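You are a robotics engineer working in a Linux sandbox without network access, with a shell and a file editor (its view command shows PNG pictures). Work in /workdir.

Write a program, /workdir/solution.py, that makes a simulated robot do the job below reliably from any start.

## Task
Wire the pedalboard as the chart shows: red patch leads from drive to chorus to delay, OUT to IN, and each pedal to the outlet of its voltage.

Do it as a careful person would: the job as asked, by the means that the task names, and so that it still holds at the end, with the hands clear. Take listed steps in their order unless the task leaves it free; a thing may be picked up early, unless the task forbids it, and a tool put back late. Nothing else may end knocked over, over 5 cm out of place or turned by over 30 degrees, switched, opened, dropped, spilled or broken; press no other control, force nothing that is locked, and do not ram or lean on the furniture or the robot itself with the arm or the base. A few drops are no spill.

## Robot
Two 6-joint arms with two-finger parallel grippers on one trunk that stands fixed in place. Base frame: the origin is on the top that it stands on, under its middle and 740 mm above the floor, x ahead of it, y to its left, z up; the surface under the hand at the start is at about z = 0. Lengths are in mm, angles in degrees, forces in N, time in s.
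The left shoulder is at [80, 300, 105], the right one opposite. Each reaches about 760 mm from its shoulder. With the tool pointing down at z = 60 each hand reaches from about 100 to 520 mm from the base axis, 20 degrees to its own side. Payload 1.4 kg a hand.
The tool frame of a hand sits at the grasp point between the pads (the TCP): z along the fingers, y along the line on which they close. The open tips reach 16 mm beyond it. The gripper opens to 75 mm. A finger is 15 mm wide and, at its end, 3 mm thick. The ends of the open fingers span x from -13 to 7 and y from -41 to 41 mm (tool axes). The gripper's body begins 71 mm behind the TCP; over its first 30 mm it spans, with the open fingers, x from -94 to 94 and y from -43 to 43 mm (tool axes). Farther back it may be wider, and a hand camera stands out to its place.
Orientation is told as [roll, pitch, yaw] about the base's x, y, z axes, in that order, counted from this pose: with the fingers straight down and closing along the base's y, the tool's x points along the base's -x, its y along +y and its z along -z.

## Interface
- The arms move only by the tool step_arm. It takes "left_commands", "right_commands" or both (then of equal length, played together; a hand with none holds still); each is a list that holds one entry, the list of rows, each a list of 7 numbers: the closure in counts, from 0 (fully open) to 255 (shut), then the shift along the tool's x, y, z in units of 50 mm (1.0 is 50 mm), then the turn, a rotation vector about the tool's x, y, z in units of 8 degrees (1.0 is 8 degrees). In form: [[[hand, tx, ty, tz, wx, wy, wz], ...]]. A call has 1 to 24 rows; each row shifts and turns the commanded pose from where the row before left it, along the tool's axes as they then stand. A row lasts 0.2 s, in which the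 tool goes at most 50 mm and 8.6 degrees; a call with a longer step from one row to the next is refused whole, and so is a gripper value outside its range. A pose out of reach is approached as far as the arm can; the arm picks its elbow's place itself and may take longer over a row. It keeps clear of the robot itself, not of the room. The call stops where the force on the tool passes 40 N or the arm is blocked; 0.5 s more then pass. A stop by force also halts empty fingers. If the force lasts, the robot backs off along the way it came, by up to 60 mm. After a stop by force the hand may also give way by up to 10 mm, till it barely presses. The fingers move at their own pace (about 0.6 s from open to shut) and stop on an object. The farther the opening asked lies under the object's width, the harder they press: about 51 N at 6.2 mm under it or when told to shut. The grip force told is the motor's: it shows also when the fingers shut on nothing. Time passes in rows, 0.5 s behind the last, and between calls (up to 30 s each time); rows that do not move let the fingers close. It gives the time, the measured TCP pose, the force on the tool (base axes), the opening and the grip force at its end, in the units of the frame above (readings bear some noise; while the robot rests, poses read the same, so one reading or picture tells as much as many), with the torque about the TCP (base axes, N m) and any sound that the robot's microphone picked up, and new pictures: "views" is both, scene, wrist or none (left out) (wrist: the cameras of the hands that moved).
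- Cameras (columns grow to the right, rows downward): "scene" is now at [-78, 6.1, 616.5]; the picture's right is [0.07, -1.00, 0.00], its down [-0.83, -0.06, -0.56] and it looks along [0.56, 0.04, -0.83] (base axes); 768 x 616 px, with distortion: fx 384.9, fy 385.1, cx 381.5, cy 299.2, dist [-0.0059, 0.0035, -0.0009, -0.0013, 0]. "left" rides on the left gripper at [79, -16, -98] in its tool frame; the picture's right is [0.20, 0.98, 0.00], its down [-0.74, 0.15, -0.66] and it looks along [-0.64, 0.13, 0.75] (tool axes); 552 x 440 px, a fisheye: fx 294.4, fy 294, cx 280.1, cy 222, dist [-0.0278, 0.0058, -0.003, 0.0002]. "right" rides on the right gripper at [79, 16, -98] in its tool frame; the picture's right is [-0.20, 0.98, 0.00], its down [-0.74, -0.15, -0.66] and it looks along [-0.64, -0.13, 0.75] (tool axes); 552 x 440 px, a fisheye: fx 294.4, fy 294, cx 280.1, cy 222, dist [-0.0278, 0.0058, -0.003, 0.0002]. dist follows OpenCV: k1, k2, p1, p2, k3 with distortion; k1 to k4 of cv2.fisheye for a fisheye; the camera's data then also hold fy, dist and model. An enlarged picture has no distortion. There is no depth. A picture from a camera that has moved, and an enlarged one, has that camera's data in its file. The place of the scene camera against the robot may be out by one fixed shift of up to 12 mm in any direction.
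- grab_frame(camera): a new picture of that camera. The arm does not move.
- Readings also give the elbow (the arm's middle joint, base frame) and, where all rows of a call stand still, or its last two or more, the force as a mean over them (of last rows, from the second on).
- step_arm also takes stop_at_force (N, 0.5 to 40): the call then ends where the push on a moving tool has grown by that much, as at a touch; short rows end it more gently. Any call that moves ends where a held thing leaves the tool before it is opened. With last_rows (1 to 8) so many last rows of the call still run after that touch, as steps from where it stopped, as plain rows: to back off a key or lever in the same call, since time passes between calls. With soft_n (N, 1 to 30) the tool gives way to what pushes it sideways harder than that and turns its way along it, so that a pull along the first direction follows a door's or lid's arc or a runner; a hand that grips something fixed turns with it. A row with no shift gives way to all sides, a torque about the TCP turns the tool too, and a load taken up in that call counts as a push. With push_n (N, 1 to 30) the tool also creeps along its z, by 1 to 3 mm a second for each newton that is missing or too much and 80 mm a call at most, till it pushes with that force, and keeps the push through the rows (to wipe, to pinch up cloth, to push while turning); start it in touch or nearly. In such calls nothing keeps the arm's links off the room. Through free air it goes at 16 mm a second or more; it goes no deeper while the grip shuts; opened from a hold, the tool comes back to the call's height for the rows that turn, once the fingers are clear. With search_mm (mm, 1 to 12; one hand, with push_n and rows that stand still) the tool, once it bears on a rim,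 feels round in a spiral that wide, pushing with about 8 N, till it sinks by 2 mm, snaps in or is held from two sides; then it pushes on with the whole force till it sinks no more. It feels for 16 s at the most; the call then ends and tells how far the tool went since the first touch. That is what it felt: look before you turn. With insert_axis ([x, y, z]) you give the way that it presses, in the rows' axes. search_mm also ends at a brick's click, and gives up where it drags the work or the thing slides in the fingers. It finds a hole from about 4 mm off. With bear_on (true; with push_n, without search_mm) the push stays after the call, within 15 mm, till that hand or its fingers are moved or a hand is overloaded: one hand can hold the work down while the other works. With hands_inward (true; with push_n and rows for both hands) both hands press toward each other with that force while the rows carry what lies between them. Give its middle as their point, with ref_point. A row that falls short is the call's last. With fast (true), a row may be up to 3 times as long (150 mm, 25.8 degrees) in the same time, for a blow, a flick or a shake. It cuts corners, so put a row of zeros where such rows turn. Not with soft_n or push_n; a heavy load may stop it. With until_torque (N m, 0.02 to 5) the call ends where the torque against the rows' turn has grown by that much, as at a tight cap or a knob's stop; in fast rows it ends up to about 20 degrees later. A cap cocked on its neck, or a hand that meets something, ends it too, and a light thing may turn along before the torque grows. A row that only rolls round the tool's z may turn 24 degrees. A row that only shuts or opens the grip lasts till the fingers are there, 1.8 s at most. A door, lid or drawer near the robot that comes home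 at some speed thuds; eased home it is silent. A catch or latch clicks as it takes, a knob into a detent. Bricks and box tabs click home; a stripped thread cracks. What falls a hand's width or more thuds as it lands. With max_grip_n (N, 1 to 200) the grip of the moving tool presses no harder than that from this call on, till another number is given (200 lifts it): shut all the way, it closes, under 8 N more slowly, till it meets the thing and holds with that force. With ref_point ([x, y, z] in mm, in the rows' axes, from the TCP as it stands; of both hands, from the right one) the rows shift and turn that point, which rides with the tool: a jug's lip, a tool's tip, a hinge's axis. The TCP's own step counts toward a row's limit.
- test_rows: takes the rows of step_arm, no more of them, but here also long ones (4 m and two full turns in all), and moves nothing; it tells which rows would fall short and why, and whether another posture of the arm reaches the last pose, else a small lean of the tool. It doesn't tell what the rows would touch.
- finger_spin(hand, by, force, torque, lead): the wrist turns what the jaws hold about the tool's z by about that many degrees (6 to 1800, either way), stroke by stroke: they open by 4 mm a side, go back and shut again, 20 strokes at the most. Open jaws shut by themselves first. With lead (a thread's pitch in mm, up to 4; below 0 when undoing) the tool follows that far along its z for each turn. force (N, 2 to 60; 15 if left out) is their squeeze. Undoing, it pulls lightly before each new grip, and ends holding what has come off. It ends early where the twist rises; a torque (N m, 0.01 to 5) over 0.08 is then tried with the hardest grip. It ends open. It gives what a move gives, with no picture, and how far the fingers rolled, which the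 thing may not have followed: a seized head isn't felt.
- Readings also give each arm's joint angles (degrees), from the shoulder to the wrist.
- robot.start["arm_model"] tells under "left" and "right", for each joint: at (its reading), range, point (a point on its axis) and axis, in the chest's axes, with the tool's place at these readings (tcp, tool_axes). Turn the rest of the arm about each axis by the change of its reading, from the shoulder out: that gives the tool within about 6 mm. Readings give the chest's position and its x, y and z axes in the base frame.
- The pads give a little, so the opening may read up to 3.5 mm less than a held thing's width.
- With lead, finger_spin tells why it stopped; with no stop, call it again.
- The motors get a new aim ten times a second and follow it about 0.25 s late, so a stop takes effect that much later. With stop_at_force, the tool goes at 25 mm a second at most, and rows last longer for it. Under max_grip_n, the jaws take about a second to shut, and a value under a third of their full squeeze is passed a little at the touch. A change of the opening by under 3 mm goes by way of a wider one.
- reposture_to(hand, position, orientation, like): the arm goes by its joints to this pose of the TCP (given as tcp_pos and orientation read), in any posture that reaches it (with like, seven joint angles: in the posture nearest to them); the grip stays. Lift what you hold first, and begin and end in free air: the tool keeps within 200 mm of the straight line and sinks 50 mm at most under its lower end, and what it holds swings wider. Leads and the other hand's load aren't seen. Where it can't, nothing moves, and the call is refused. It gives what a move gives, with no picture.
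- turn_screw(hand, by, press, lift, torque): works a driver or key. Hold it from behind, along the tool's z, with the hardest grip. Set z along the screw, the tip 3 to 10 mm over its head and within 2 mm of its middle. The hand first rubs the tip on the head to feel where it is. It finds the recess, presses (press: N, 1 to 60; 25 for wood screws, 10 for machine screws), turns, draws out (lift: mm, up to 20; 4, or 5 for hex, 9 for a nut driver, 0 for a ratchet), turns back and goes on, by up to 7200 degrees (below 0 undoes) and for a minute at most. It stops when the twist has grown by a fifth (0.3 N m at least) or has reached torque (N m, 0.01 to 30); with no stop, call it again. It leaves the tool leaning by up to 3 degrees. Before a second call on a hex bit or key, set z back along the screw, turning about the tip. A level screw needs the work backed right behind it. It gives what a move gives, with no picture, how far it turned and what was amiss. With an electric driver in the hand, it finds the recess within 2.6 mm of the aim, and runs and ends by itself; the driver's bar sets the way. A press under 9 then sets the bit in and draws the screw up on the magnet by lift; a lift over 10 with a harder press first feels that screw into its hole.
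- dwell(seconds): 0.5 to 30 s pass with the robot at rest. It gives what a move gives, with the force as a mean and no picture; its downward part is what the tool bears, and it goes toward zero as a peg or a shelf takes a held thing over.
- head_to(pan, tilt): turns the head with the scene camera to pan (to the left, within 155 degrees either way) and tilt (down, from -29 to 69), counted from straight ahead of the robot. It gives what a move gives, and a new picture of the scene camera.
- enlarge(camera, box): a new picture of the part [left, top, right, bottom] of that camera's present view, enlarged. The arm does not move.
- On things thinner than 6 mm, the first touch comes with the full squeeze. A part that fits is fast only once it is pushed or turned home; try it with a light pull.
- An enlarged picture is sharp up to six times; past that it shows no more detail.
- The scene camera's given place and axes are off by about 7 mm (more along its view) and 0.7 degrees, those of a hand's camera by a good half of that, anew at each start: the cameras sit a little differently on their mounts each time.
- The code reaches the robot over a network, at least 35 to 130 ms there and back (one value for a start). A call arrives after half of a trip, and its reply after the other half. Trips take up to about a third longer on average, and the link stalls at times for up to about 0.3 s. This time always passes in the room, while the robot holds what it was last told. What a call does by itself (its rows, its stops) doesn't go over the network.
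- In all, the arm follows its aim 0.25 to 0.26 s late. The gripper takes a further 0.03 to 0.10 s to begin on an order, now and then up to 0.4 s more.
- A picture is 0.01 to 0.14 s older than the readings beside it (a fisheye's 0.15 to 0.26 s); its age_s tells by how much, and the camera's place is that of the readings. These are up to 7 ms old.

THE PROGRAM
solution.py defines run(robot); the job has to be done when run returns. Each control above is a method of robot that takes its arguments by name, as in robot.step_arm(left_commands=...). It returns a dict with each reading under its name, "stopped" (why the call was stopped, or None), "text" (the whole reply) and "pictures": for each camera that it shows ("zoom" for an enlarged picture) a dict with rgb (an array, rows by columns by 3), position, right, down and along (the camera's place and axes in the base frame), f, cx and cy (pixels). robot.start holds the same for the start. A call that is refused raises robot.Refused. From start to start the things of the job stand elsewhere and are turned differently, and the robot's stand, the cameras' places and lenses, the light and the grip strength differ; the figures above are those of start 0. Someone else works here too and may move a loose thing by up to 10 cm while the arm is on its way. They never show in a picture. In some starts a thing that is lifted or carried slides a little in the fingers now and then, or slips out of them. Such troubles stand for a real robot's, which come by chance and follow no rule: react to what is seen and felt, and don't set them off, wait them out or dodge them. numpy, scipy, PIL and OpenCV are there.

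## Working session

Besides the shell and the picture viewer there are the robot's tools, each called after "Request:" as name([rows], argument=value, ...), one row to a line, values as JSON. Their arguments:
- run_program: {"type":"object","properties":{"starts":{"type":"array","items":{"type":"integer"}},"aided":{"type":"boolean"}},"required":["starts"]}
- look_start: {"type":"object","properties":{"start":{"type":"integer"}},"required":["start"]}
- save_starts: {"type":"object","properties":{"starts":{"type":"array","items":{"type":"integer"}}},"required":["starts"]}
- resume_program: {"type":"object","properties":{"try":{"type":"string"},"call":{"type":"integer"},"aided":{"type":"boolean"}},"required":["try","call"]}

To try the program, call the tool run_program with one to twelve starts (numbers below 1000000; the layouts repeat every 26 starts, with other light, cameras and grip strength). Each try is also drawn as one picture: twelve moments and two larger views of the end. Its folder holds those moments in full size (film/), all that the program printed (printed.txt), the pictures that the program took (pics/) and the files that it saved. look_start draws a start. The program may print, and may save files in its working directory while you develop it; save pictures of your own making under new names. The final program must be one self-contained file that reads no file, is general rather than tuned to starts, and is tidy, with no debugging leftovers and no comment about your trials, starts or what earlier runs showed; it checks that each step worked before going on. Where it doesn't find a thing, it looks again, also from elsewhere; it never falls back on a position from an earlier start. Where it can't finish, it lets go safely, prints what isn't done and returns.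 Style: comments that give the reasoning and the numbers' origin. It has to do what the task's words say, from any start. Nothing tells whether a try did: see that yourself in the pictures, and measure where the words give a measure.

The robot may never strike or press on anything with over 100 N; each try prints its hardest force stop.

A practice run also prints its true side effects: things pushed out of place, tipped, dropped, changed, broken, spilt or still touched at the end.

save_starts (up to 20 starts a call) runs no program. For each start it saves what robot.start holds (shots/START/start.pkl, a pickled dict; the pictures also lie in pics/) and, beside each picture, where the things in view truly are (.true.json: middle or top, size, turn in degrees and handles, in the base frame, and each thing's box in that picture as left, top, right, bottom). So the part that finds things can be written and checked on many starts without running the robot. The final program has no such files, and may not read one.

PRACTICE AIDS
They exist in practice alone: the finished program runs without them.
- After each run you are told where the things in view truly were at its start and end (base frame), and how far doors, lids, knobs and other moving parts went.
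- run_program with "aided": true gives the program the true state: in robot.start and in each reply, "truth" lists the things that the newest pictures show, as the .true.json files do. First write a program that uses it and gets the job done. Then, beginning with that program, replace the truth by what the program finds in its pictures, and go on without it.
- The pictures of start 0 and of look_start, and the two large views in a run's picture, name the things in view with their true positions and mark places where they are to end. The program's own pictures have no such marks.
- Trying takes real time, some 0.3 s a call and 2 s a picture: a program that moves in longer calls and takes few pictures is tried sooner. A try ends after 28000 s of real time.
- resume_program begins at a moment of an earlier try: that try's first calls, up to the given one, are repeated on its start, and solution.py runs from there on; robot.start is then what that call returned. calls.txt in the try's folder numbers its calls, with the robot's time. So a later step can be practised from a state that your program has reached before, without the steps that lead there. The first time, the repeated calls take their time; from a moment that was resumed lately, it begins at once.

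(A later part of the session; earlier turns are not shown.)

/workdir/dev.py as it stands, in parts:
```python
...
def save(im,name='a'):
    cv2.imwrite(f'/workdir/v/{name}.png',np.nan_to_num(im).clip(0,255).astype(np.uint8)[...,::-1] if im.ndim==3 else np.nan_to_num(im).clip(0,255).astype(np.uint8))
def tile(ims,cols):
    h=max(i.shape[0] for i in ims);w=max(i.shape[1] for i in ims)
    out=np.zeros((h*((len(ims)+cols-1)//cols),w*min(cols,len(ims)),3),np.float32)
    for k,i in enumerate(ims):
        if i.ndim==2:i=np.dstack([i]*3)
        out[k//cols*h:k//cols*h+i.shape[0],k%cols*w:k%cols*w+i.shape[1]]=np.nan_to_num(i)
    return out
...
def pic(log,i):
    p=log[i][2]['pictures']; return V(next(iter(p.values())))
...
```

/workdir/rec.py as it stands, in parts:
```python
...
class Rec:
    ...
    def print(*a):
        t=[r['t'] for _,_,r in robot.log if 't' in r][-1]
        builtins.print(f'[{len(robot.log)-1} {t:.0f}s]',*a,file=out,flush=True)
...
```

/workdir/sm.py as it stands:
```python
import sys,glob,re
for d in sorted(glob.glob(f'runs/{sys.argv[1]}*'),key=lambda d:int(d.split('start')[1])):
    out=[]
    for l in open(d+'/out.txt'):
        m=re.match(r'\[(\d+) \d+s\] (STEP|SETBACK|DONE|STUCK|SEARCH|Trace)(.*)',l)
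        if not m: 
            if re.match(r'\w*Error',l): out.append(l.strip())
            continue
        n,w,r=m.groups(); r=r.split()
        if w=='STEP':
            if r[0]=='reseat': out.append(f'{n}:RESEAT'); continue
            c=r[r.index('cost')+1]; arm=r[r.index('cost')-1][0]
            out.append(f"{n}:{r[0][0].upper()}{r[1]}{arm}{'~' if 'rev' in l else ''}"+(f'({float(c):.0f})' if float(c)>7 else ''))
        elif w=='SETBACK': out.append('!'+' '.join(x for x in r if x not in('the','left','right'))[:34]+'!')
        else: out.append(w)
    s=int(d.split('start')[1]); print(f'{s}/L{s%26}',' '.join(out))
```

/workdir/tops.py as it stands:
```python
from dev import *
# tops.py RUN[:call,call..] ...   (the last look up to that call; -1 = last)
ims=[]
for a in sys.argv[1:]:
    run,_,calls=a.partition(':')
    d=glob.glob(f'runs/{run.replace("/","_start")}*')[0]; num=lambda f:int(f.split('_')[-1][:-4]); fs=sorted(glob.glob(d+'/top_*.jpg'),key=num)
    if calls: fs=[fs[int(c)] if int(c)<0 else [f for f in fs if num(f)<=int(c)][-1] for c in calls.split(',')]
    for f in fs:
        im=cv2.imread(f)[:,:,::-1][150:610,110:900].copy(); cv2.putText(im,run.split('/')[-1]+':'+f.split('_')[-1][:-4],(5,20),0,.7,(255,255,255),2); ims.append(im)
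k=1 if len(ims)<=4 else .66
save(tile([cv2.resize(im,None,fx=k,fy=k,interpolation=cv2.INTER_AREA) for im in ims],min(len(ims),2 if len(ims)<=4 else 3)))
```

```bash
cd /workdir && sed -n 22,140p src/90_job.py; python sm.py 020
```

```text
def best_of(moves):
    """The cheapest move that keeps the arm clear of the robot itself."""
    return next((move for move in sorted(moves, key=lambda move: move.cost) if move.arm.clears(move.tools)), None)


def off_the_supply(bench, loose):
    """A move that draws a lead off the supply, if it lies over it with its plugs behind the board.
    It is pinched on the blank strip between the supply's name and its voltages. None if there is no need."""
    y, half, _, top, _ = BOXES["supply"]
    ends = [end for end in loose if end.seen and end.seen.middle[0] > BOARD[1][0] and end.tried.count("tow") < 2]
    strip = grid([26, y, top + BARREL.cable_radius], Y, X, half - 4, 3, 0.5)
    shade = np.nan_to_num(bench.views[1].sample(strip)).max(-1).min(0)
    on_cable = strip[len(strip) // 2, shade < 0.5 * np.median(shade)]
    if not ends or not len(on_cable):
        return None
    end, pinch = max(ends, key=lambda end: end.seen.middle[1]), on_cable[len(on_cable) // 2]
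    tools = [fingers_at([*pinch[:2], top], 0, 5), fingers_at([-40, BOARD[0][1] - 130, 0], 0, 5)]
    return Move(0, "tow", end, bench.right, tools, opening=25, spot=Lying(BARREL, tools[1].p + 170 * unit(X + Y / 2), 25))


def make_room(bench, loose):
    """A move that gets a power plug out of where a red loop is going to cover it. None if there is no need."""
    for end in sorted(filter(in_the_way, loose), key=lambda end: end.seen.middle[1]):
        if len(end.tried + end.mate.tried) < 4:
            ground = Ground(bench, end, None, PATCH_ZONE)
            moves = list(itertools.islice(ground.tows(in_the_way(end.mate)), 8))
            if not any(move.cost < 14 for move in moves):
                moves += ground.all_carries()
            move = best_of(moves)
            if move:
                return move
    return None


def wraps(end, socket, loose):
    """How many loose leads this one might get wound round: those that cross its cable, and
    that its plug has to pass over on the way to the socket."""
    way = np.linspace(end.seen.middle, SOCKETS[socket][:2] - 40 * X[:2], 40)
    return sum(apart(other.cable, end.cable).min() < 5 and apart(other.cable, way).min() < 15 for other in loose
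               if other not in (end, end.mate) and other.seen and other.kind is end.kind) / 2


def curls(end):
    """How many curls the lead will have with this end in the right one of its sockets. Without
    any, it bends through half a turn clockwise from there to its other plug."""
    mate = end.mate.seen
    if mate is None or np.linalg.norm(end.cable[-1] - mate.middle) > 40:
        return mate is not None and (mate.middle - end.seen.middle) @ way_of(end.seen.yaw + 90) < 0
    steps = np.diff(end.cable, axis=0) @ [1, 1j]
    bend = np.angle(steps[1:] / steps[:-1], deg=True).sum()
    straighten = [(yaw + 180) % 360 - 180 for yaw in (end.seen.yaw, mate.yaw)]
    return abs(round((bend + straighten[0] - straighten[1] + 180) / 360))


def against(bench, end, socket, other_socket):
    """What speaks against beginning a connection with this end."""
    plug, mate = end.seen, end.mate.seen or end.seen
    if end.kind is PATCH:                         # the right plug of the lead that lies farther right
        left = (mate.middle - plug.middle) @ way_of(plug.yaw + 90) < 0
        return 8 * left + (plug.middle + mate.middle) @ [0.02, 0.05] + 4 * (end.mate.seen is None)
    loose = [other for other in bench.ends if not other.socket]
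    return (np.linalg.norm(mate.middle - SOCKETS[other_socket][:2]) / 150 + 3 * wraps(end, socket, loose) + 6 * curls(end)
            + np.linalg.norm(plug.middle - SOCKETS[socket][:2]) / 300 + 4 * (end.mate.seen is None))


def begin(bench, ends, sockets):
    """The best move towards beginning a connection with one of these ends."""
    moves = []
    for doubt, end in sorted(((against(bench, end, *sockets), end) for end in ends), key=lambda choice: choice[0]):
        if not any(move.cost < doubt for move in moves):
            for move in Ground(bench, end, sockets[0]).moves():
                move.cost += doubt
                moves.append(move)
    return best_of(moves)


def next_move(bench):
    """The best move towards the chart's first open connection; None if there is none to be seen."""
    filled, loose = bench.filled, [end for end in bench.ends if not end.socket]
    links = [link for link in CHART if not all(socket in filled for socket in link[1:])]
    for kind, *sockets in links:
        for begun, socket in (sockets, sockets[::-1]):
            if begun in filled:
                end = filled[begun].mate
                return best_of(Ground(bench, end, socket).moves()) if end.seen else None
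    move = off_the_supply(bench, loose)
    if move:
        return move
    # A lead that is caught on the board may have little slack to give, so it gets the shortest run.
    ends = [end for end in loose if end.kind is BARREL and caught(bench, end) and end.seen.middle[0] < 0]
    if ends and not filled:
        return begin(bench, ends, CHART[-1][1:])
    kind, *sockets = links[0]
    return ((kind is PATCH and make_room(bench, loose))
            or begin(bench, [end for end in loose if end.kind is kind and end.seen], sockets))


def search(bench):
    """A plug that is needed isn't in sight. Look down with the hand cameras where it was and where
    its cable leads; failing that, tow the cable to draw the plug out of its hiding place."""
    lost = [end for end in bench.ends if not end.socket and not end.seen]
    places = [end.mate.cable[-1] for end in lost if end.mate.seen] + [end.places[-1].middle for end in lost if end.places]
    if any(not end.mate.seen for end in lost):
        places += [np.array(place) for place in itertools.product((-200.0, -80.0), (150, 0, -150, -300))] + [np.array([90.0, -340])]
    print("SEARCH", places)
    bench.look([place for k, place in enumerate(places) if not k or apart(place[None], np.array(places[:k])) > 50])
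    move = next_move(bench)
    for end in sorted(lost, key=lambda end: not end.mate.socket):
        if not move and not end.seen and end.mate.seen and len(end.mate.cable) > 10:
            line = end.cable = end.mate.cable[::-1]
            yaw = heading(line[0] - line[2])
            end.seen = Lying(end.kind, line[0] + (end.kind.body / 2 + 10) * way_of(yaw), yaw)
            move = best_of(itertools.islice(Ground(bench, end).tows(), 8))
    return move


def perform(bench, move):
    end, arm, plug = move.end, move.arm, move.end.seen
114/L10 34:P9r 68:P8r 100:P1l(15) 130:P0r 161:T3l(24) !arm was held back! 177:C3l~(29) 196:P3l(25) 224:T2l(14) 239:C2l~(8) 256:T2l(15) 271:C2l~(11) !arm was stopped on its way down! 285:T2l(12) 300:C2l~(10) 319:P2l 350:P4r 381:C5r(12) 401:P5l 432:P7r 461:P6r DONE
115/L11 33:T5r !hand holds 0.0 mm instead of 3.4! 47:T5r 62:T9r 80:P0l(7) 111:P1r 138:T2l(13) 157:T2l(24) 175:T2l(39) 193:P2l(42) 229:C3r 253:P3l 284:P9r 314:C8r 333:P8l 362:P5r 395:P4r 430:T7r(8) 447:P7r 481:P6r DONE
116/L12 33:T8r(12) !arm was stopped (stopped in row 10! 49:T8r(10) !hand holds 0.0 mm instead of 3.4! 63:C8r 80:T9r 97:P3l(9) 126:T2l !hand holds 0.1 mm instead of 4.6! 141:P2r 175:P0l(14) 208:P1l 240:P5r 267:C4r(14) !hand holds 2.5 mm instead of 10.8! 282:C4r 299:T4r 314:C4r(16) 331:C4r(10) 349:T4r(9) 364:C4r(11) 381:T4r(9) !power cable isn't where it should ! 391:T4r(12) 406:C4r(13) !power plug isn't where it should b! 416:T4r(15) 431:C4l~(17) 450:T4r(16) 465:C4r(16) !power plug isn't where it should b! 475:T4r(19) !power cable isn't where it should ! 485:C4l~(19) 504:T4r(21) 519:C4r(19) !power plug isn't where it should b! 529:C4r(24) !power plug isn't where it should b! 539:C4l~(24)
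117/L13 33:C8r 50:T9r 67:P3l 99:P2r 129:P1l(14) 158:P0l 188:P6r 216:C7r 235:P7l 263:P5r 291:T4l(14) 307:T4r(13) 326:P4l !grip is too near tip for plug to g! 352:P4l 384:T8r(12) 402:P8r(14) SEARCH 445:T9r !hand holds 0.0 mm instead of 3.4! SEARCH 471:T9r(9) SEARCH 497:T9r(16) !hand holds 0.1 mm instead of 3.4! SEARCH 522:T9r(12) !came out ('drive', 1)! 540:P7l !power plug isn't where it should b! 552:T7r(9) 569:P7l(9) !power plug isn't where it should b! 581:T7r(12) 598:T7r(13) 615:T7r(12) 632:P7l(14) !hand camera doesn't find board whe! 657:C7r~(7) 676:C7r~(7) 695:P7l(7) !hand camera doesn't find board whe!
118/L14 35:P6r 69:P7r 97:T3l 114:P3l(10) 145:P2r 174:P1l(12) 206:P0l 240:P8r 268:C9r 287:P9l 318:P5r 349:P4r DONE
119/L15 34:P7r 65:P6r 95:T8r 112:P0l 141:P1r 172:P3l(15) 202:P2l 234:P5r 264:C4r(8) 284:P4l 315:T9r 332:P9r 362:P8r DONE
120/L16 33:C9l~ 50:T4r(8) 68:P9r(8) 100:P8r 130:P1l 160:P0r 191:P3l(19) 221:P2l 252:P5r 280:C4r 299:P4l 330:P6r 359:P7r DONE
121/L17 33:C6l~ 52:P7r 84:P6r 114:T5r(10) 131:P2l(10) 172:P3r 206:P1l(12) 239:P0l 272:P5r 299:C4r(7) 318:P4l 348:P8r 381:P9r DONE
122/L18 33:T6r(7) 52:P3l 83:P2l 114:P1l 141:T0l(9) 156:T0l(11) 173:T0l(8) !hand holds 5.3 mm instead of 4.6! 189:P0l(8) 220:P8r 251:T9r(13) 267:T9r(17) 282:C9r~(14) 299:C9r~(8) 316:C9r(9) 337:P9l 373:P4r 401:C5r(7) 420:P5l 449:P6l 480:P7l DONE
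123/L19 33:T9r(12) 50:T5r(13) 67:P0l 100:P1r 129:P3l(20) 161:P2l 192:P6r(7) 220:C7r(7) 239:T7r 256:T7r(8) 272:P7l 306:P8r 337:P9r 366:P4r(16) !arm was held back! 391:P5r(13) !hand holds 3.8 mm instead of 10.8! 414:P5r(8) !hand holds 1.2 mm instead of 10.8! 430:P4r(17) 459:T5r(10) SEARCH 484:T5r(13) 499:T5r(9) 516:P5r DONE
```

```bash
cd /workdir && python tops.py 020/117:32,49,66,290,325,383,401,430,470,539,551,631 && grep -n "" runs/020_start117/out.txt | sed -n '/\[384/,/\[552/p' | cut -c1-200 | head -90
```

```text
232:[384 494s] STEP tow 8 [-281.9  -82.6] -174 right cost 12.3 ([-209.0, -100.0], -205) ([-239.0, -78.0], [-170.0, -118.0])
233:[384 494s]    opening 25.4
234:[386 501s]    cable at (np.float64(1.0135979468702563), array([-0.1,  0.4,  0. ]))
235:[387 502s]    down 19.0 [ 1.4  1.3  1.   0.2 -0.3  0.1] [-1.6  0.6  3. ]
236:[388 503s]    down 16.0 [-0.3  0.7 -0.3  0.2  0.2 -0. ] [-1.1  1.5  1.9]
237:[389 504s]    down -1 [-0.4 -2.6  0.6 -0.7  0.2 -0.1] [-0.2  0.5  4.5]
238:[390 507s]    cable 2.8 [ 0.6  0.2 -0.9 -0.   0.  -0.2] [-1.1 -0.1  4.8]
239:[391 510s]    towed 2.9 [ 2.1  0.7  3.   0.2 -0.4 -0. ] [-0.4  0.3  1.8]
240:[398 515s] look base [-399.9  -61.3] 1.3 [None, None, None, None, None, None, None, None, 1.0, 0.52]
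241:[402 515s] STEP plug 8 [-217.9 -103.6] 153 right cost 13.9 ('supply', 1) ('pitch', 20, '')
242:[402 515s]    opening 32.8
243:[405 526s]    fit 0.57 [ 3.3  0.6 -1.7] [ 0.   1.7 -1.6]
244:[406 527s]    down 19.0 [ 0.7  0.9  1.   0.1 -0.1  0.1] [ 0.6 -0.9  2.7]
245:[407 528s]    down 16.0 [-0.7 -0.1  0.2  0.  -0.  -0. ] [ 1.  -1.2  2.4]
246:[408 529s]    down -1 [-0.1 -2.1  2.4 -0.4  0.4  0.2] [-0.2 -0.4  5.8]
247:[410 532s]    gap 9.5
248:[413 539s]    sight right 8 [-1.4  0.1  0.   0.1  0.   0.4]
249:[413 539s]    tip [-28.7   3.3  33.3   0.4  -0.    0.5] [3.2 3.6 0.8] 9.5
250:[415 541s]    fit 0.59 [ 0.8 -0.2 -1.6] [-0.   0.8 -0.5]
251:[416 541s]    sight right 5 [ 1.   0.3 -0.2  0.3 -0.1  0.5]
252:[416 541s]    tip [-12.8   2.   -2.8   0.5   1.   -0.1] [-0.6  0.2  1.5] 9.5
253:[418 543s]    sight right 6 [-1.3  0.7  0.2  0.1 -0.   0.1]
254:[418 543s]    tip [-12.6   1.6  -1.6   0.5   0.5  -0.2] [-4.2 -1.4 -1. ] 9.5
255:[419 544s]    before [-3.   0.2  3.8]
256:[420 546s]    before [-3.4 -1.7 -0.1]
257:[421 546s]    before [-0.7  0.8  0.4]
258:[422 548s]    touched [ 1.7  0.7 -1.3]
259:[423 549s]    entered [ 4.6 -0.1 -1.7]
260:[424 551s]    pushed 10 [15.2 -0.5 -1.1] [-18.  -3.  -2.] snap None
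261:[432 557s] look base [-399.9  -61.2] 1.3 [None, None, None, None, None, None, None, None, None, None]
262:[432 557s] SEARCH [array([-43.7, 176.6]), array([-168.1,  -24.6])]
263:[445 574s] STEP tow 9 [-172.5  -17.4] 156 right cost 6.8 ([-152.0, -106.0], 131) ([-120.0, -116.0], [-147.0, -218.0])
264:[445 574s]    opening 25.4
265:[447 582s]    cable at (np.float64(0.9840102192248441), array([0. , 0.4, 0. ]))
266:[448 583s]    down 19.0 [-0.9 -1.   0.8 -0.   0.4  0.1] [-1.5 -0.1  1.4]
267:[449 584s]    down 16.0 [ 2.2  1.7  2.5  0.3 -0.5 -0.2] [-0.1 -0.2  2. ]
268:[450 585s]    down -1 [-1.2 -1.6  2.3 -0.4  0.3  0.4] [-1.   0.1  4.9]
269:[451 587s]    cable 0.0 [-0.5  2.3  1.3  0.9  0.3  0.6] [ 0.1 -0.1  5.2]
270:[451 587s] SETBACK the right hand holds 0.0 mm instead of 3.4
271:[458 593s] look base [-399.9  -61.2] 1.3 [None, None, None, None, None, None, None, None, None, None]
272:[458 593s] SEARCH [array([-41.4, 181.1]), array([-172.5,  -17.4])]
273:[471 610s] STEP tow 9 [-172.3  -16.2] 155 right cost 8.8 ([-126.0, -147.0], 110) ([-119.0, -60.0], [-119.0, -215.0])
274:[471 610s]    opening 19.4
275:[474 621s]    cable at (np.float64(1.0157657342705846), array([-3.4, -2.1,  0. ]))
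276:[475 622s]    down 19.0 [ 2.3 -0.3  1.5 -0.1 -0.2  0. ] [1.3 0.5 2.2]
277:[476 623s]    down 16.0 [-0.9  1.  -0.7  0.3 -0.1  0.1] [0.9 0.5 1.9]
278:[477 624s]    down -1 [ 0.4 -0.2  1.8  0.1 -0.  -0.4] [-0.3 -0.8  2.4]
279:[478 626s]    cable 3.2 [ 0.2  1.   0.1  0.3 -0.2 -0.4] [-0.3 -0.4  1.5]
280:[479 630s]    towed 3.0 [ 4.2  3.2  5.6  0.9 -0.9  0.1] [0.2 1.  3.6]
281:[486 636s] look base [-399.9  -61.2] 1.3 [None, None, None, None, None, None, None, None, None, None]
282:[486 636s] SEARCH [array([-17.3,  76. ]), array([-126. , -146.5])]
283:[497 653s] STEP tow 9 [ 4.5 81.5] 16 right cost 15.5 ([-60.0, 3.0], -24) ([-46.0, -117.0], [-226.0, -117.0])
284:[497 653s]    opening 13.4
285:[500 664s]    cable at (np.float64(0.43465508221102156), array([-9. , -8.6,  0. ]))
286:[501 666s]    down 19.0 [ 1.8  1.5  3.5  0.5 -0.2 -0.2] [ 5.4  2.8 -0.1]
287:[502 667s]    down 16.0 [ 0.1 -0.4 -1.9 -0.5  0.2  0.3] [ 1.1 -0.4  1.7]
288:[503 668s]    down -1 [-1.2  0.3  2.9  0.1 -0.2 -0.5] [ 0.5 -0.8  2. ]
289:[504 670s]    cable 0.1 [-0.7  0.9  0.5  0.2 -0.4 -0.6] [ 1.6 -0.8  2.5]
290:[504 670s] SETBACK the right hand holds 0.1 mm instead of 3.4
291:[511 677s] look base [-399.9  -61.2] 1.3 [None, None, None, None, None, None, None, None, None, None]
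292:[511 677s] SEARCH [array([-166.7,   11.5]), array([-126. , -146.5])]
293:[522 694s] STEP tow 9 [-153.5   33.2] 59 right cost 12.5 ([-160.0, -171.0], 64) ([-161.0, -50.0], [-161.0, -255.0])
294:[522 694s]    opening 13.4
295:[525 703s]    cable at (np.float64(0.8375104666692166), array([ 0.7,  0.4, -0. ]))
296:[526 704s]    down 19.0 [ 0.8  1.3  1.8  0.4 -0.   0.1] [-0.7 -0.4  2.5]
297:[527 706s]    down 16.0 [-0.5  0.9  1.3 -0.  -0.1  0. ] [-0.3 -0.1  3.2]
298:[528 707s]    down -1 [-0.3 -2.1  2.5 -0.4  0.3  0.2] [-1.   0.2  5.7]
299:[529 709s]    cable 3.0 [ 1.8 -0.6  1.1 -0.  -0.3  0.1] [0.2 1.7 6. ]
300:[530 713s]    towed 3.0 [1.2 8.3 6.2 1.9 0.1 0.6] [-1.7  1.3  2.9]
301:[537 721s] SETBACK came out ('drive', 1)
302:[537 721s] look base [-399.9  -61.2] 1.3 [None, None, None, None, None, None, None, 0.52, None, 1.0]
303:[540 721s] STEP plug 7 [-26.8 -92. ] 19 left cost 6.2 ('drive', 1) ('pitch', 20, '')
304:[540 721s]    opening 20.8
305:[542 728s]    fit 0.26 [-2.6  4.  -1.6] [  0.    1.9 -10.2]
306:[542 728s] SETBACK the power plug isn't where it should be
307:[549 733s] look base [-399.9  -61.2] 1.3 [None, None, None, None, None, None, None, 0.52, None, 1.0]
308:[552 733s] STEP tow 7 [-26.8 -92. ] 19 right cost 9.4 ([-128.0, -109.0], -36) ([-100.0, -170.0], [-234.0, -93.0])
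```

View /workdir/v/a.png

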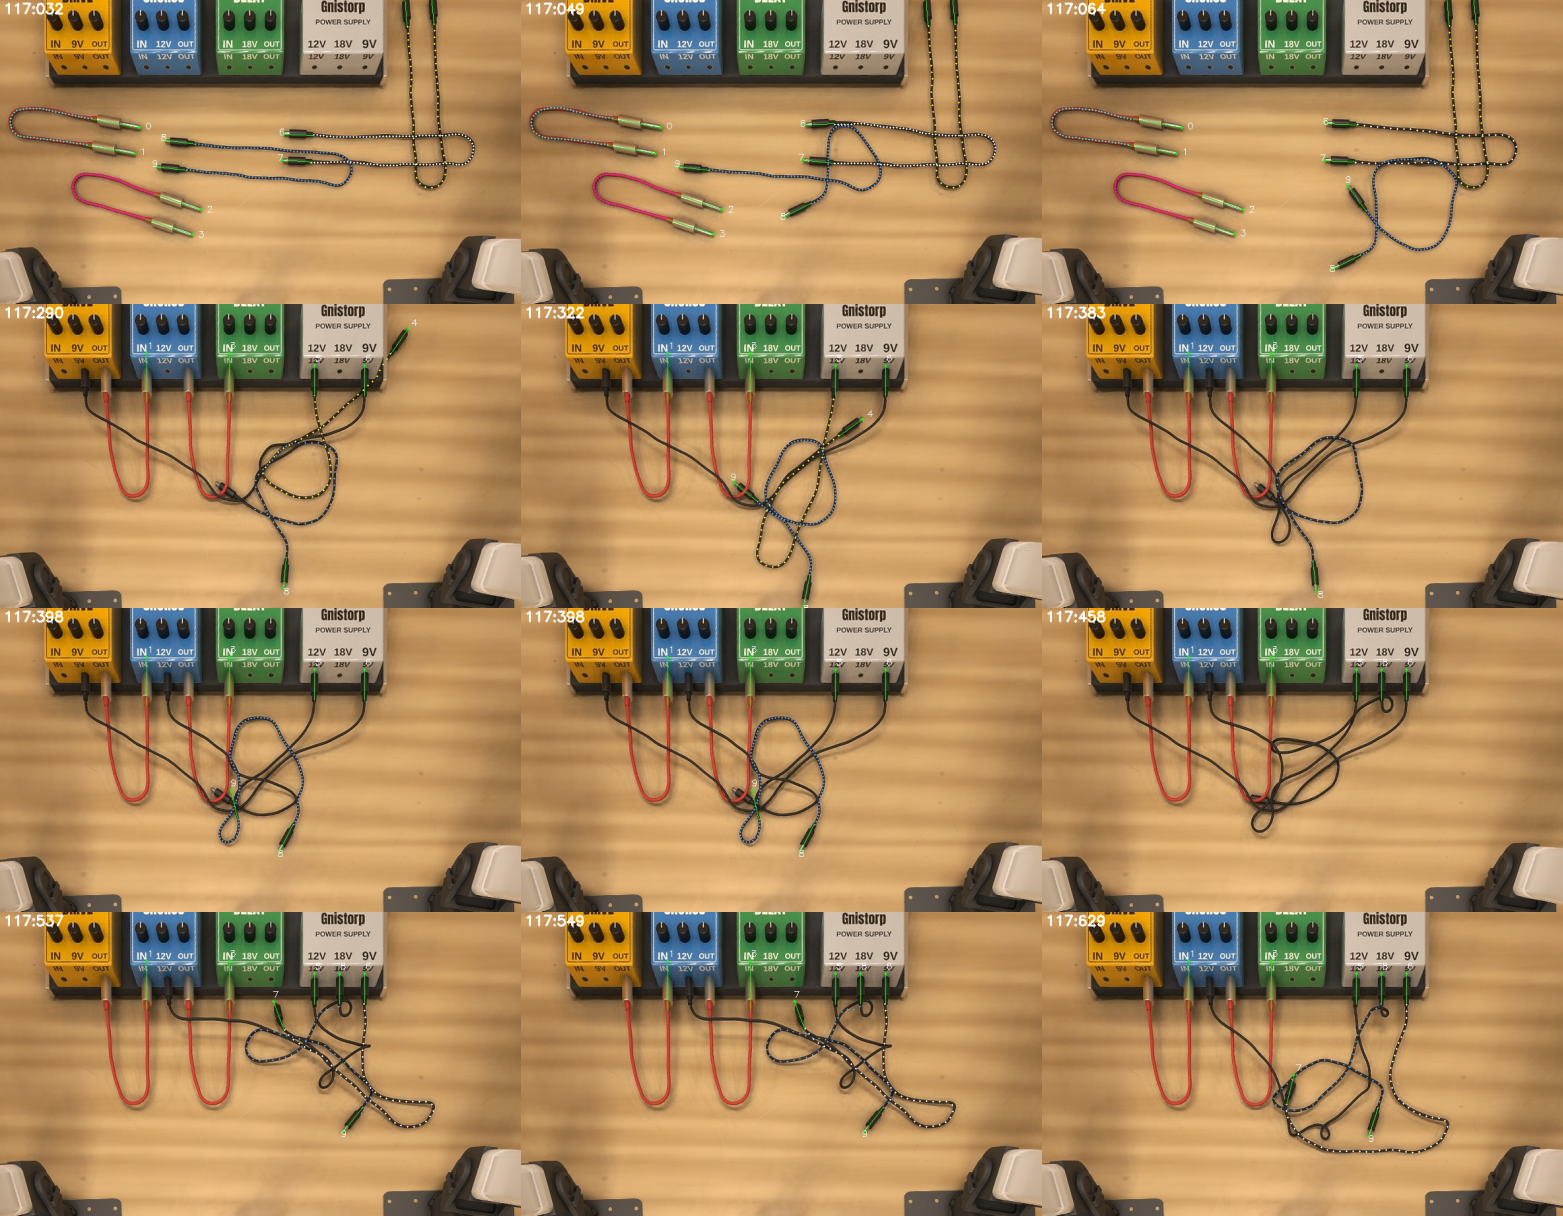

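```bash
cd /workdir && python tops.py 020/116:32,48,62,79,96,266,281,298,313,330,348,380 && sed -n '/\[267/,/\[349/p' runs/020_start116/out.txt | cut -c1-170 | grep -v "down 1[69]"
```

```text
[267 346s] STEP carry 4 [-204.5 -200.9] 119 right cost 13.7 ([-130.0, -110.0], -40) ('pitch', 20, '')
[267 346s]    opening 20.8
[270 358s]    fit 0.57 [ 1.  -0.2 -3. ] [ 0.   2.9 -0.8]
[273 361s]    down -1 [-3.2 -1.7  0.7 -0.2  0.2  0.4] [ 0.1 -1.4  6.2]
[274 362s] SETBACK the right hand holds 2.5 mm instead of 10.8
[281 370s] look base [-417.7  -40.2] 0.4 [None, None, None, None, 1.0, None, 1.0, 1.0, None, None]
[282 370s] STEP carry 4 [-154.7 -151.9] 33 right cost 5.7 ([-130.0, -110.0], -20) ('pitch', 20, '')
[282 370s]    opening 32.8
[284 378s]    fit 0.52 [14.4 13.3 -0.9] [ 0.   1.2 -1.4]
[287 381s]    down -1 [-2.2 -1.2  0.1 -0.2 -0.2  0.1] [-0.1 -0.8  3.1]
[289 384s]    gap 9.6
[298 393s] look base [-417.7  -40.2] 0.4 [None, None, None, None, 1.0, None, 1.0, 1.0, None, None]
[299 393s] STEP tow 4 [ -28.8 -299.8] -67 right cost 4.7 ([-103.0, -164.0], -61) ([-46.0, -262.0], [-123.0, -128.0])
[299 393s]    opening 25.4
[301 400s]    cable at (np.float64(0.8060593729755603), array([2.5, 1.2, 0. ]))
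[304 403s]    down -1 [-2.2 -0.2  0.1  0.   0.3 -0.1] [ 0.1 -0.2  3.3]
[305 405s]    cable 2.9 [-0.4 -1.  -2.1 -0.2 -0.  -0.1] [-0.   0.8  3.5]
[306 409s]    towed 2.8 [ 13.7 -14.    1.4  -3.6  -3.6  -1.3] [ 3.1 -2.6  4.1]
[313 414s] look base [-417.7  -40.2] 0.4 [None, None, None, None, 0.97, None, 1.0, 1.0, None, None]
[314 414s] STEP carry 4 [ -68.7 -223.6] 45 right cost 15.6 ([-85.0, -80.0], -20) ('pitch', 20, '')
[314 414s]    opening 20.8
[316 422s]    fit 0.48 [ 7.8 -0.8 -1.1] [ -0.    2.8 -17.8]
[319 425s]    down -1 [ 4.9  2.5  4.6  0.6 -1.3  0.1] [0.5 0.1 5.5]
[321 428s]    gap 9.3
[330 438s] look base [-417.7  -40.2] 0.4 [None, None, None, None, 0.97, None, 1.0, 1.0, None, None]
[331 438s] STEP carry 4 [ -98.8 -173.3] 67 right cost 9.5 ([-100.0, -110.0], -40) ('pitch', 20, '')
[331 438s]    opening 32.8
[333 446s]    fit 0.57 [ 6.9  1.6 -3. ] [ -0.    0.9 -25.2]
[336 450s]    down -1 [ 2.7  2.3  2.6  0.6 -0.4  0. ] [-1.6  1.3  5.1]
[338 453s]    gap 10.0
[348 465s] look base [-418.3  -38.6] 0.2 [None, None, None, None, 0.98, None, 1.0, 1.0, None, None]
[349 465s] STEP tow 4 [ -97.8 -179.2] 53 right cost 9.0 ([-155.0, -197.0], -6) ([-121.0, -216.0], [-199.0, -196.0])
```

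View /workdir/v/a.png

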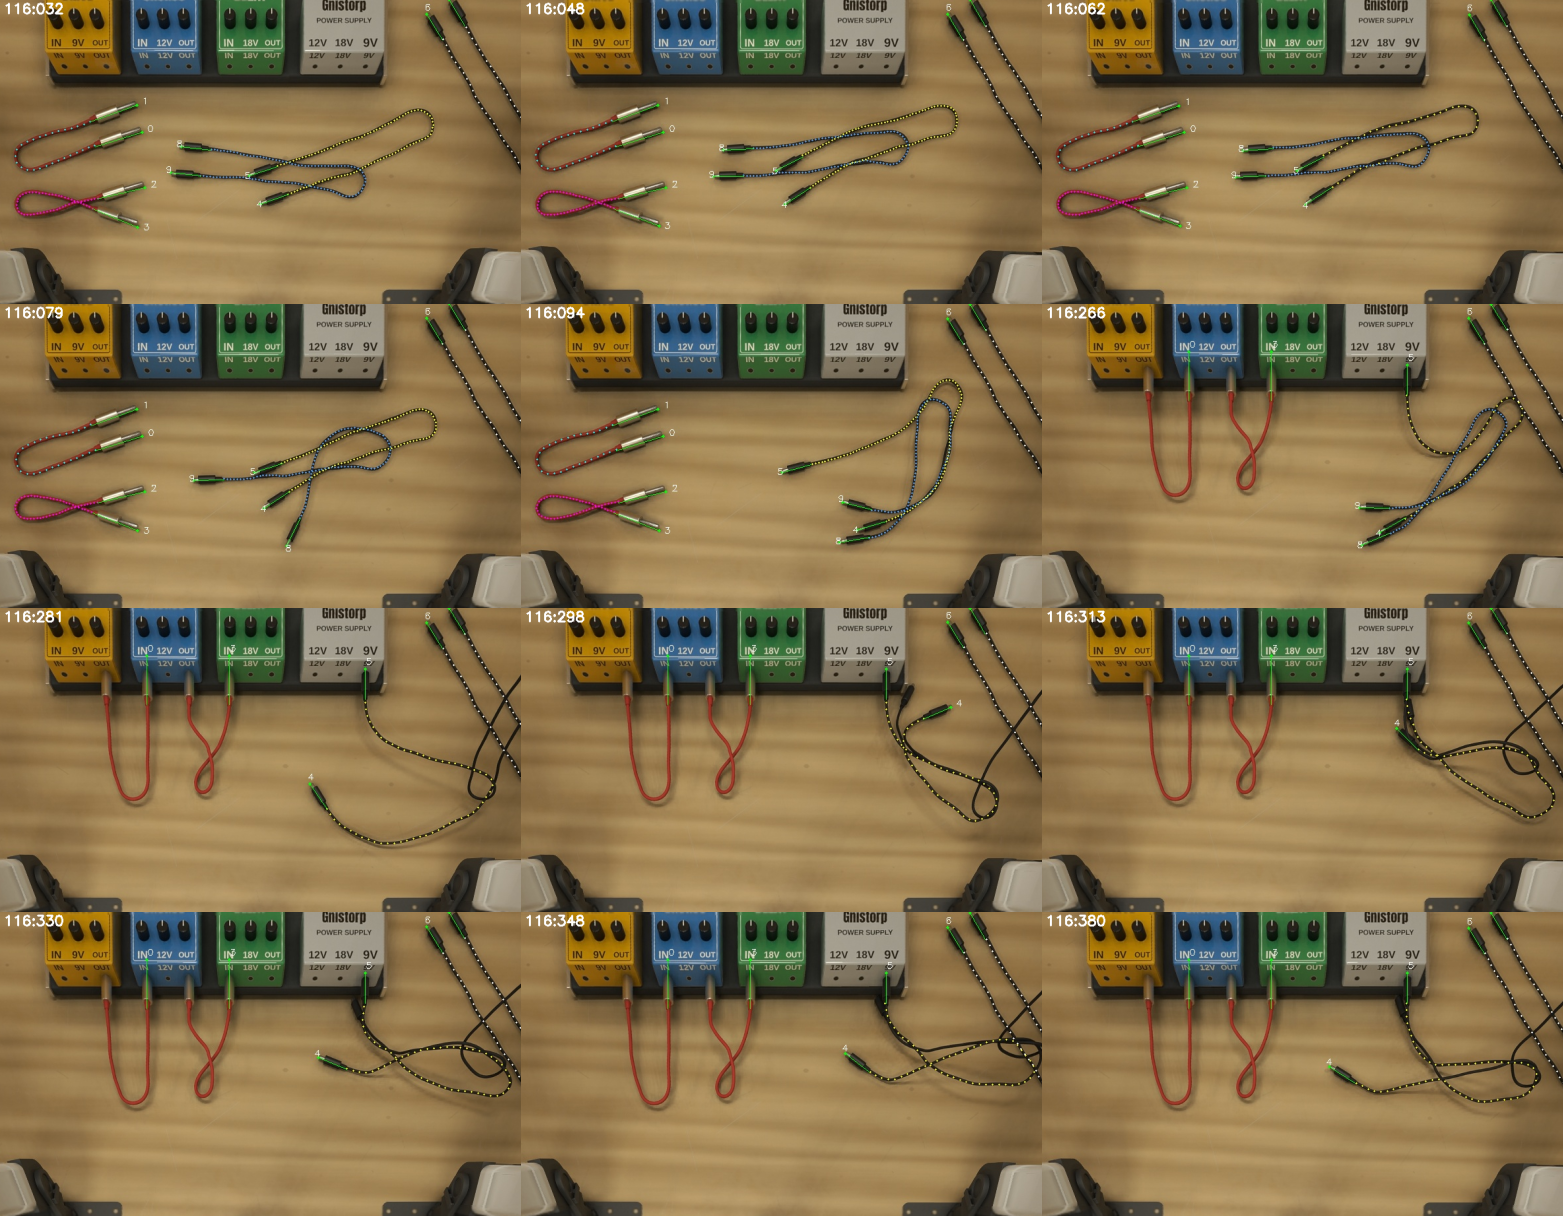

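```bash
cd /workdir && cat crop.py; python - <<'E'
from dev import *
log=loadlog('020_start116')
for i in range(266,300):
    n,k,r=log[i]; print(i,n,k.get('camera',''),r.get('right_finger_gap'),r.get('right_finger_force'),r.get('right_tcp_pos'),r.get('stopped'),list(r.get('pictures',{})))
ims=[]
for i in (270,277,284,301,316):
    if log[i][2].get('pictures'): 
        im=pic(log,i).rgb; ims.append(cv2.resize(im,(640,512)))
import glob
f=sorted(glob.glob('runs/020_start116/film/*'));print(f)
ims.append(cv2.resize(cv2.imread(f[-1])[:,:,::-1],(640,512)))
save(tile(ims,3))
E
```

```text
from dev import *
# crop.py RUN:call,call : hand picture round the fingertips, enlarged
ims=[]
for a in sys.argv[1:]:
    run,_,calls=a.partition(':'); run=run.replace('/','_start'); log=loadlog(run)
    for c in map(int,calls.split(',')):
        v=pic(log,c); h=log[c][1]['camera']; im=v.rgb
        if log[c][0]!='enlarge':
            r=[l[2] for l in log[:c+1] if h+'_tcp_pos' in l[2]][-1]; t=toolpose(r,h); px=v.pixels(t(CORNER-14*X-8*Z),v.told).astype(int)
            im=im[px[1]-45:px[1]+45,px[0]-45:px[0]+45]
        im=cv2.resize(im,(390,390),interpolation=cv2.INTER_CUBIC); im=255*(im.clip(0,255)/255)**.7
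        cv2.putText(im,f'{run[9:]}:{c}',(5,20),0,.6,(255,255,255),2); ims.append(im)
save(tile(ims,4))
266 enlarge scene None None None None ['zoom']
267 test_rows  None None None None []
268 step_arm  20.6 0.1 [216.1, -177.6, 138.9] None []
269 step_arm  20.6 0.0 [207.2, -165.2, 44.2] None []
270 enlarge right None None None None ['zoom']
271 step_arm  20.6 0.1 [206.8, -163.8, 36.5] None []
272 step_arm  20.6 0.1 [209.2, -162.5, 34.5] None []
273 step_arm  20.8 0.2 [204.6, -165.2, 17.9] None []
274 step_arm  2.5 54.0 [207.1, -163.0, 17.4] None []
275 step_arm  11.4 0.1 [204.1, -165.1, 17.9] None []
276 step_arm  11.6 0.8 [210.2, -160.1, 126.7] None []
277 step_arm  11.6 1.0 [300.7, -310.9, 259.2] None []
278 grab_frame scene None None None None ['scene']
279 enlarge scene None None None None ['zoom']
280 enlarge scene None None None None ['zoom']
281 enlarge scene None None None None ['zoom']
282 test_rows  None None None None []
283 step_arm  32.3 0.1 [235.4, -106.6, 43.6] None []
284 enlarge right None None None None ['zoom']
285 step_arm  32.3 0.1 [245.4, -90.5, 37.9] None []
286 step_arm  32.3 0.1 [245.7, -87.0, 39.0] None []
287 step_arm  32.3 0.0 [241.4, -89.8, 19.0] None []
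288 step_arm  9.6 53.9 [243.5, -89.6, 18.7] None []
289 step_arm  9.6 54.1 [247.0, -85.7, 83.9] None []
290 step_arm  9.6 53.4 [261.5, -54.4, 68.9] None []
291 step_arm  9.6 54.4 [263.1, -52.9, 22.4] None []
292 step_arm  18.6 0.1 [264.1, -52.5, 22.3] None []
293 step_arm  18.6 0.1 [270.2, -46.3, 126.0] None []
294 step_arm  18.6 0.0 [298.1, -312.8, 261.7] None []
295 grab_frame scene None None None None ['scene']
296 enlarge scene None None None None ['zoom']
297 enlarge scene None None None None ['zoom']
298 enlarge scene None None None None ['zoom']
299 test_rows  None None None None []
['runs/020_start116/film/00_0s.png', 'runs/020_start116/film/01_48s.png', 'runs/020_start116/film/02_90s.png', 'runs/020_start116/film/03_149s.png', 'runs/020_start116/film/04_215s.png', 'runs/020_start116/film/05_312s.png', 'runs/020_start116/film/06_414s.png', 'runs/020_start116/film/07_465s.png', 'runs/020_start116/film/08_545s.png', 'runs/020_start116/film/09_634s.png', 'runs/020_start116/film/10_719s.png', 'runs/020_start116/film/11_779s.png']
```

View /workdir/v/a.png

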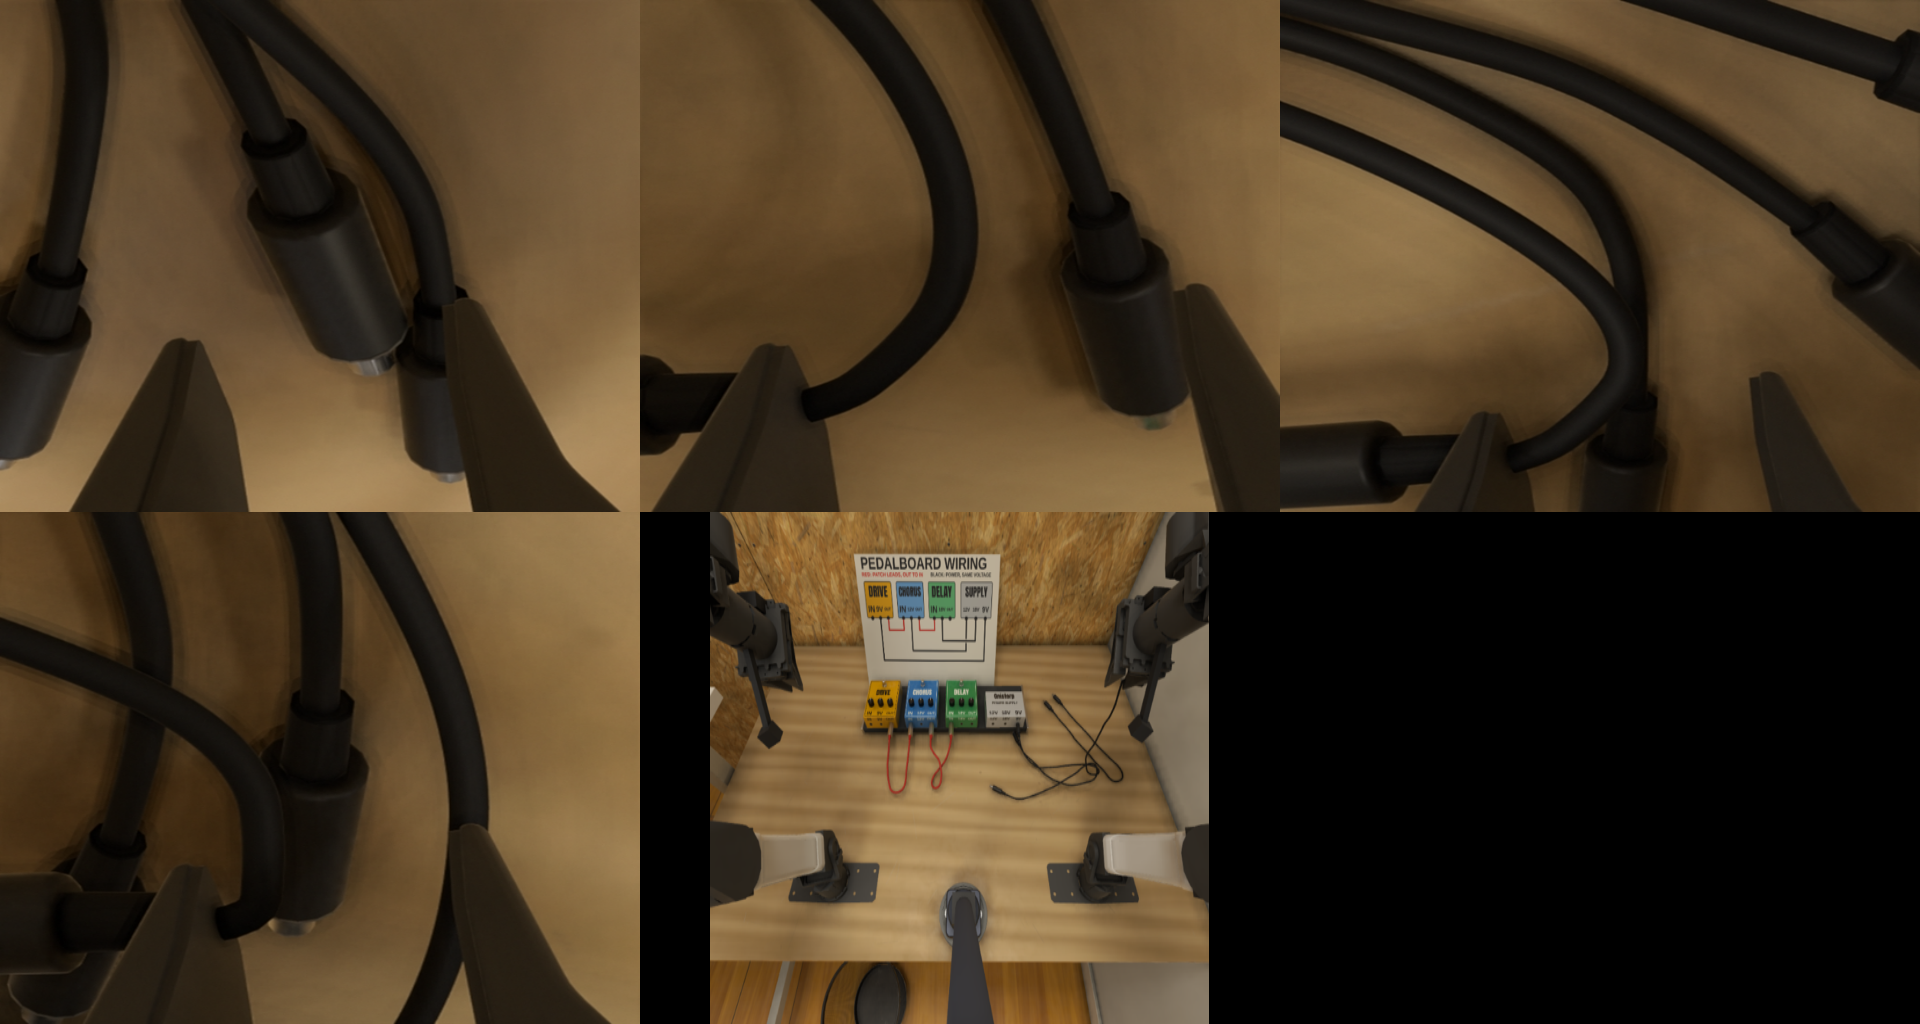

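```bash
cd /workdir && cat m26.py && python m26.py >/dev/null 2>&1; ls -la v/a.png
```

```text
from dev import *
ims=[]
for n in range(26):
    s=View(loadpic(f'shots/{n}/pics/000_scene.png')); B=find_board(s); s.pose=B.inv()@s.told; coarse_register(s,[12]*3+[.8]*3)
    g=grid([-20,-70,3],-Y,-X,440,270,1.7); im=np.nan_to_num(s.sample(g)); cv2.putText(im,str(n),(5,22),0,.8,(255,255,255),2); ims.append(im)
save(tile(ims[:12],3),'a'); save(tile(ims[12:],3),'b')
-rw-r--r-- 1 agent agent 2487205 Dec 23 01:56 v/a.png
```

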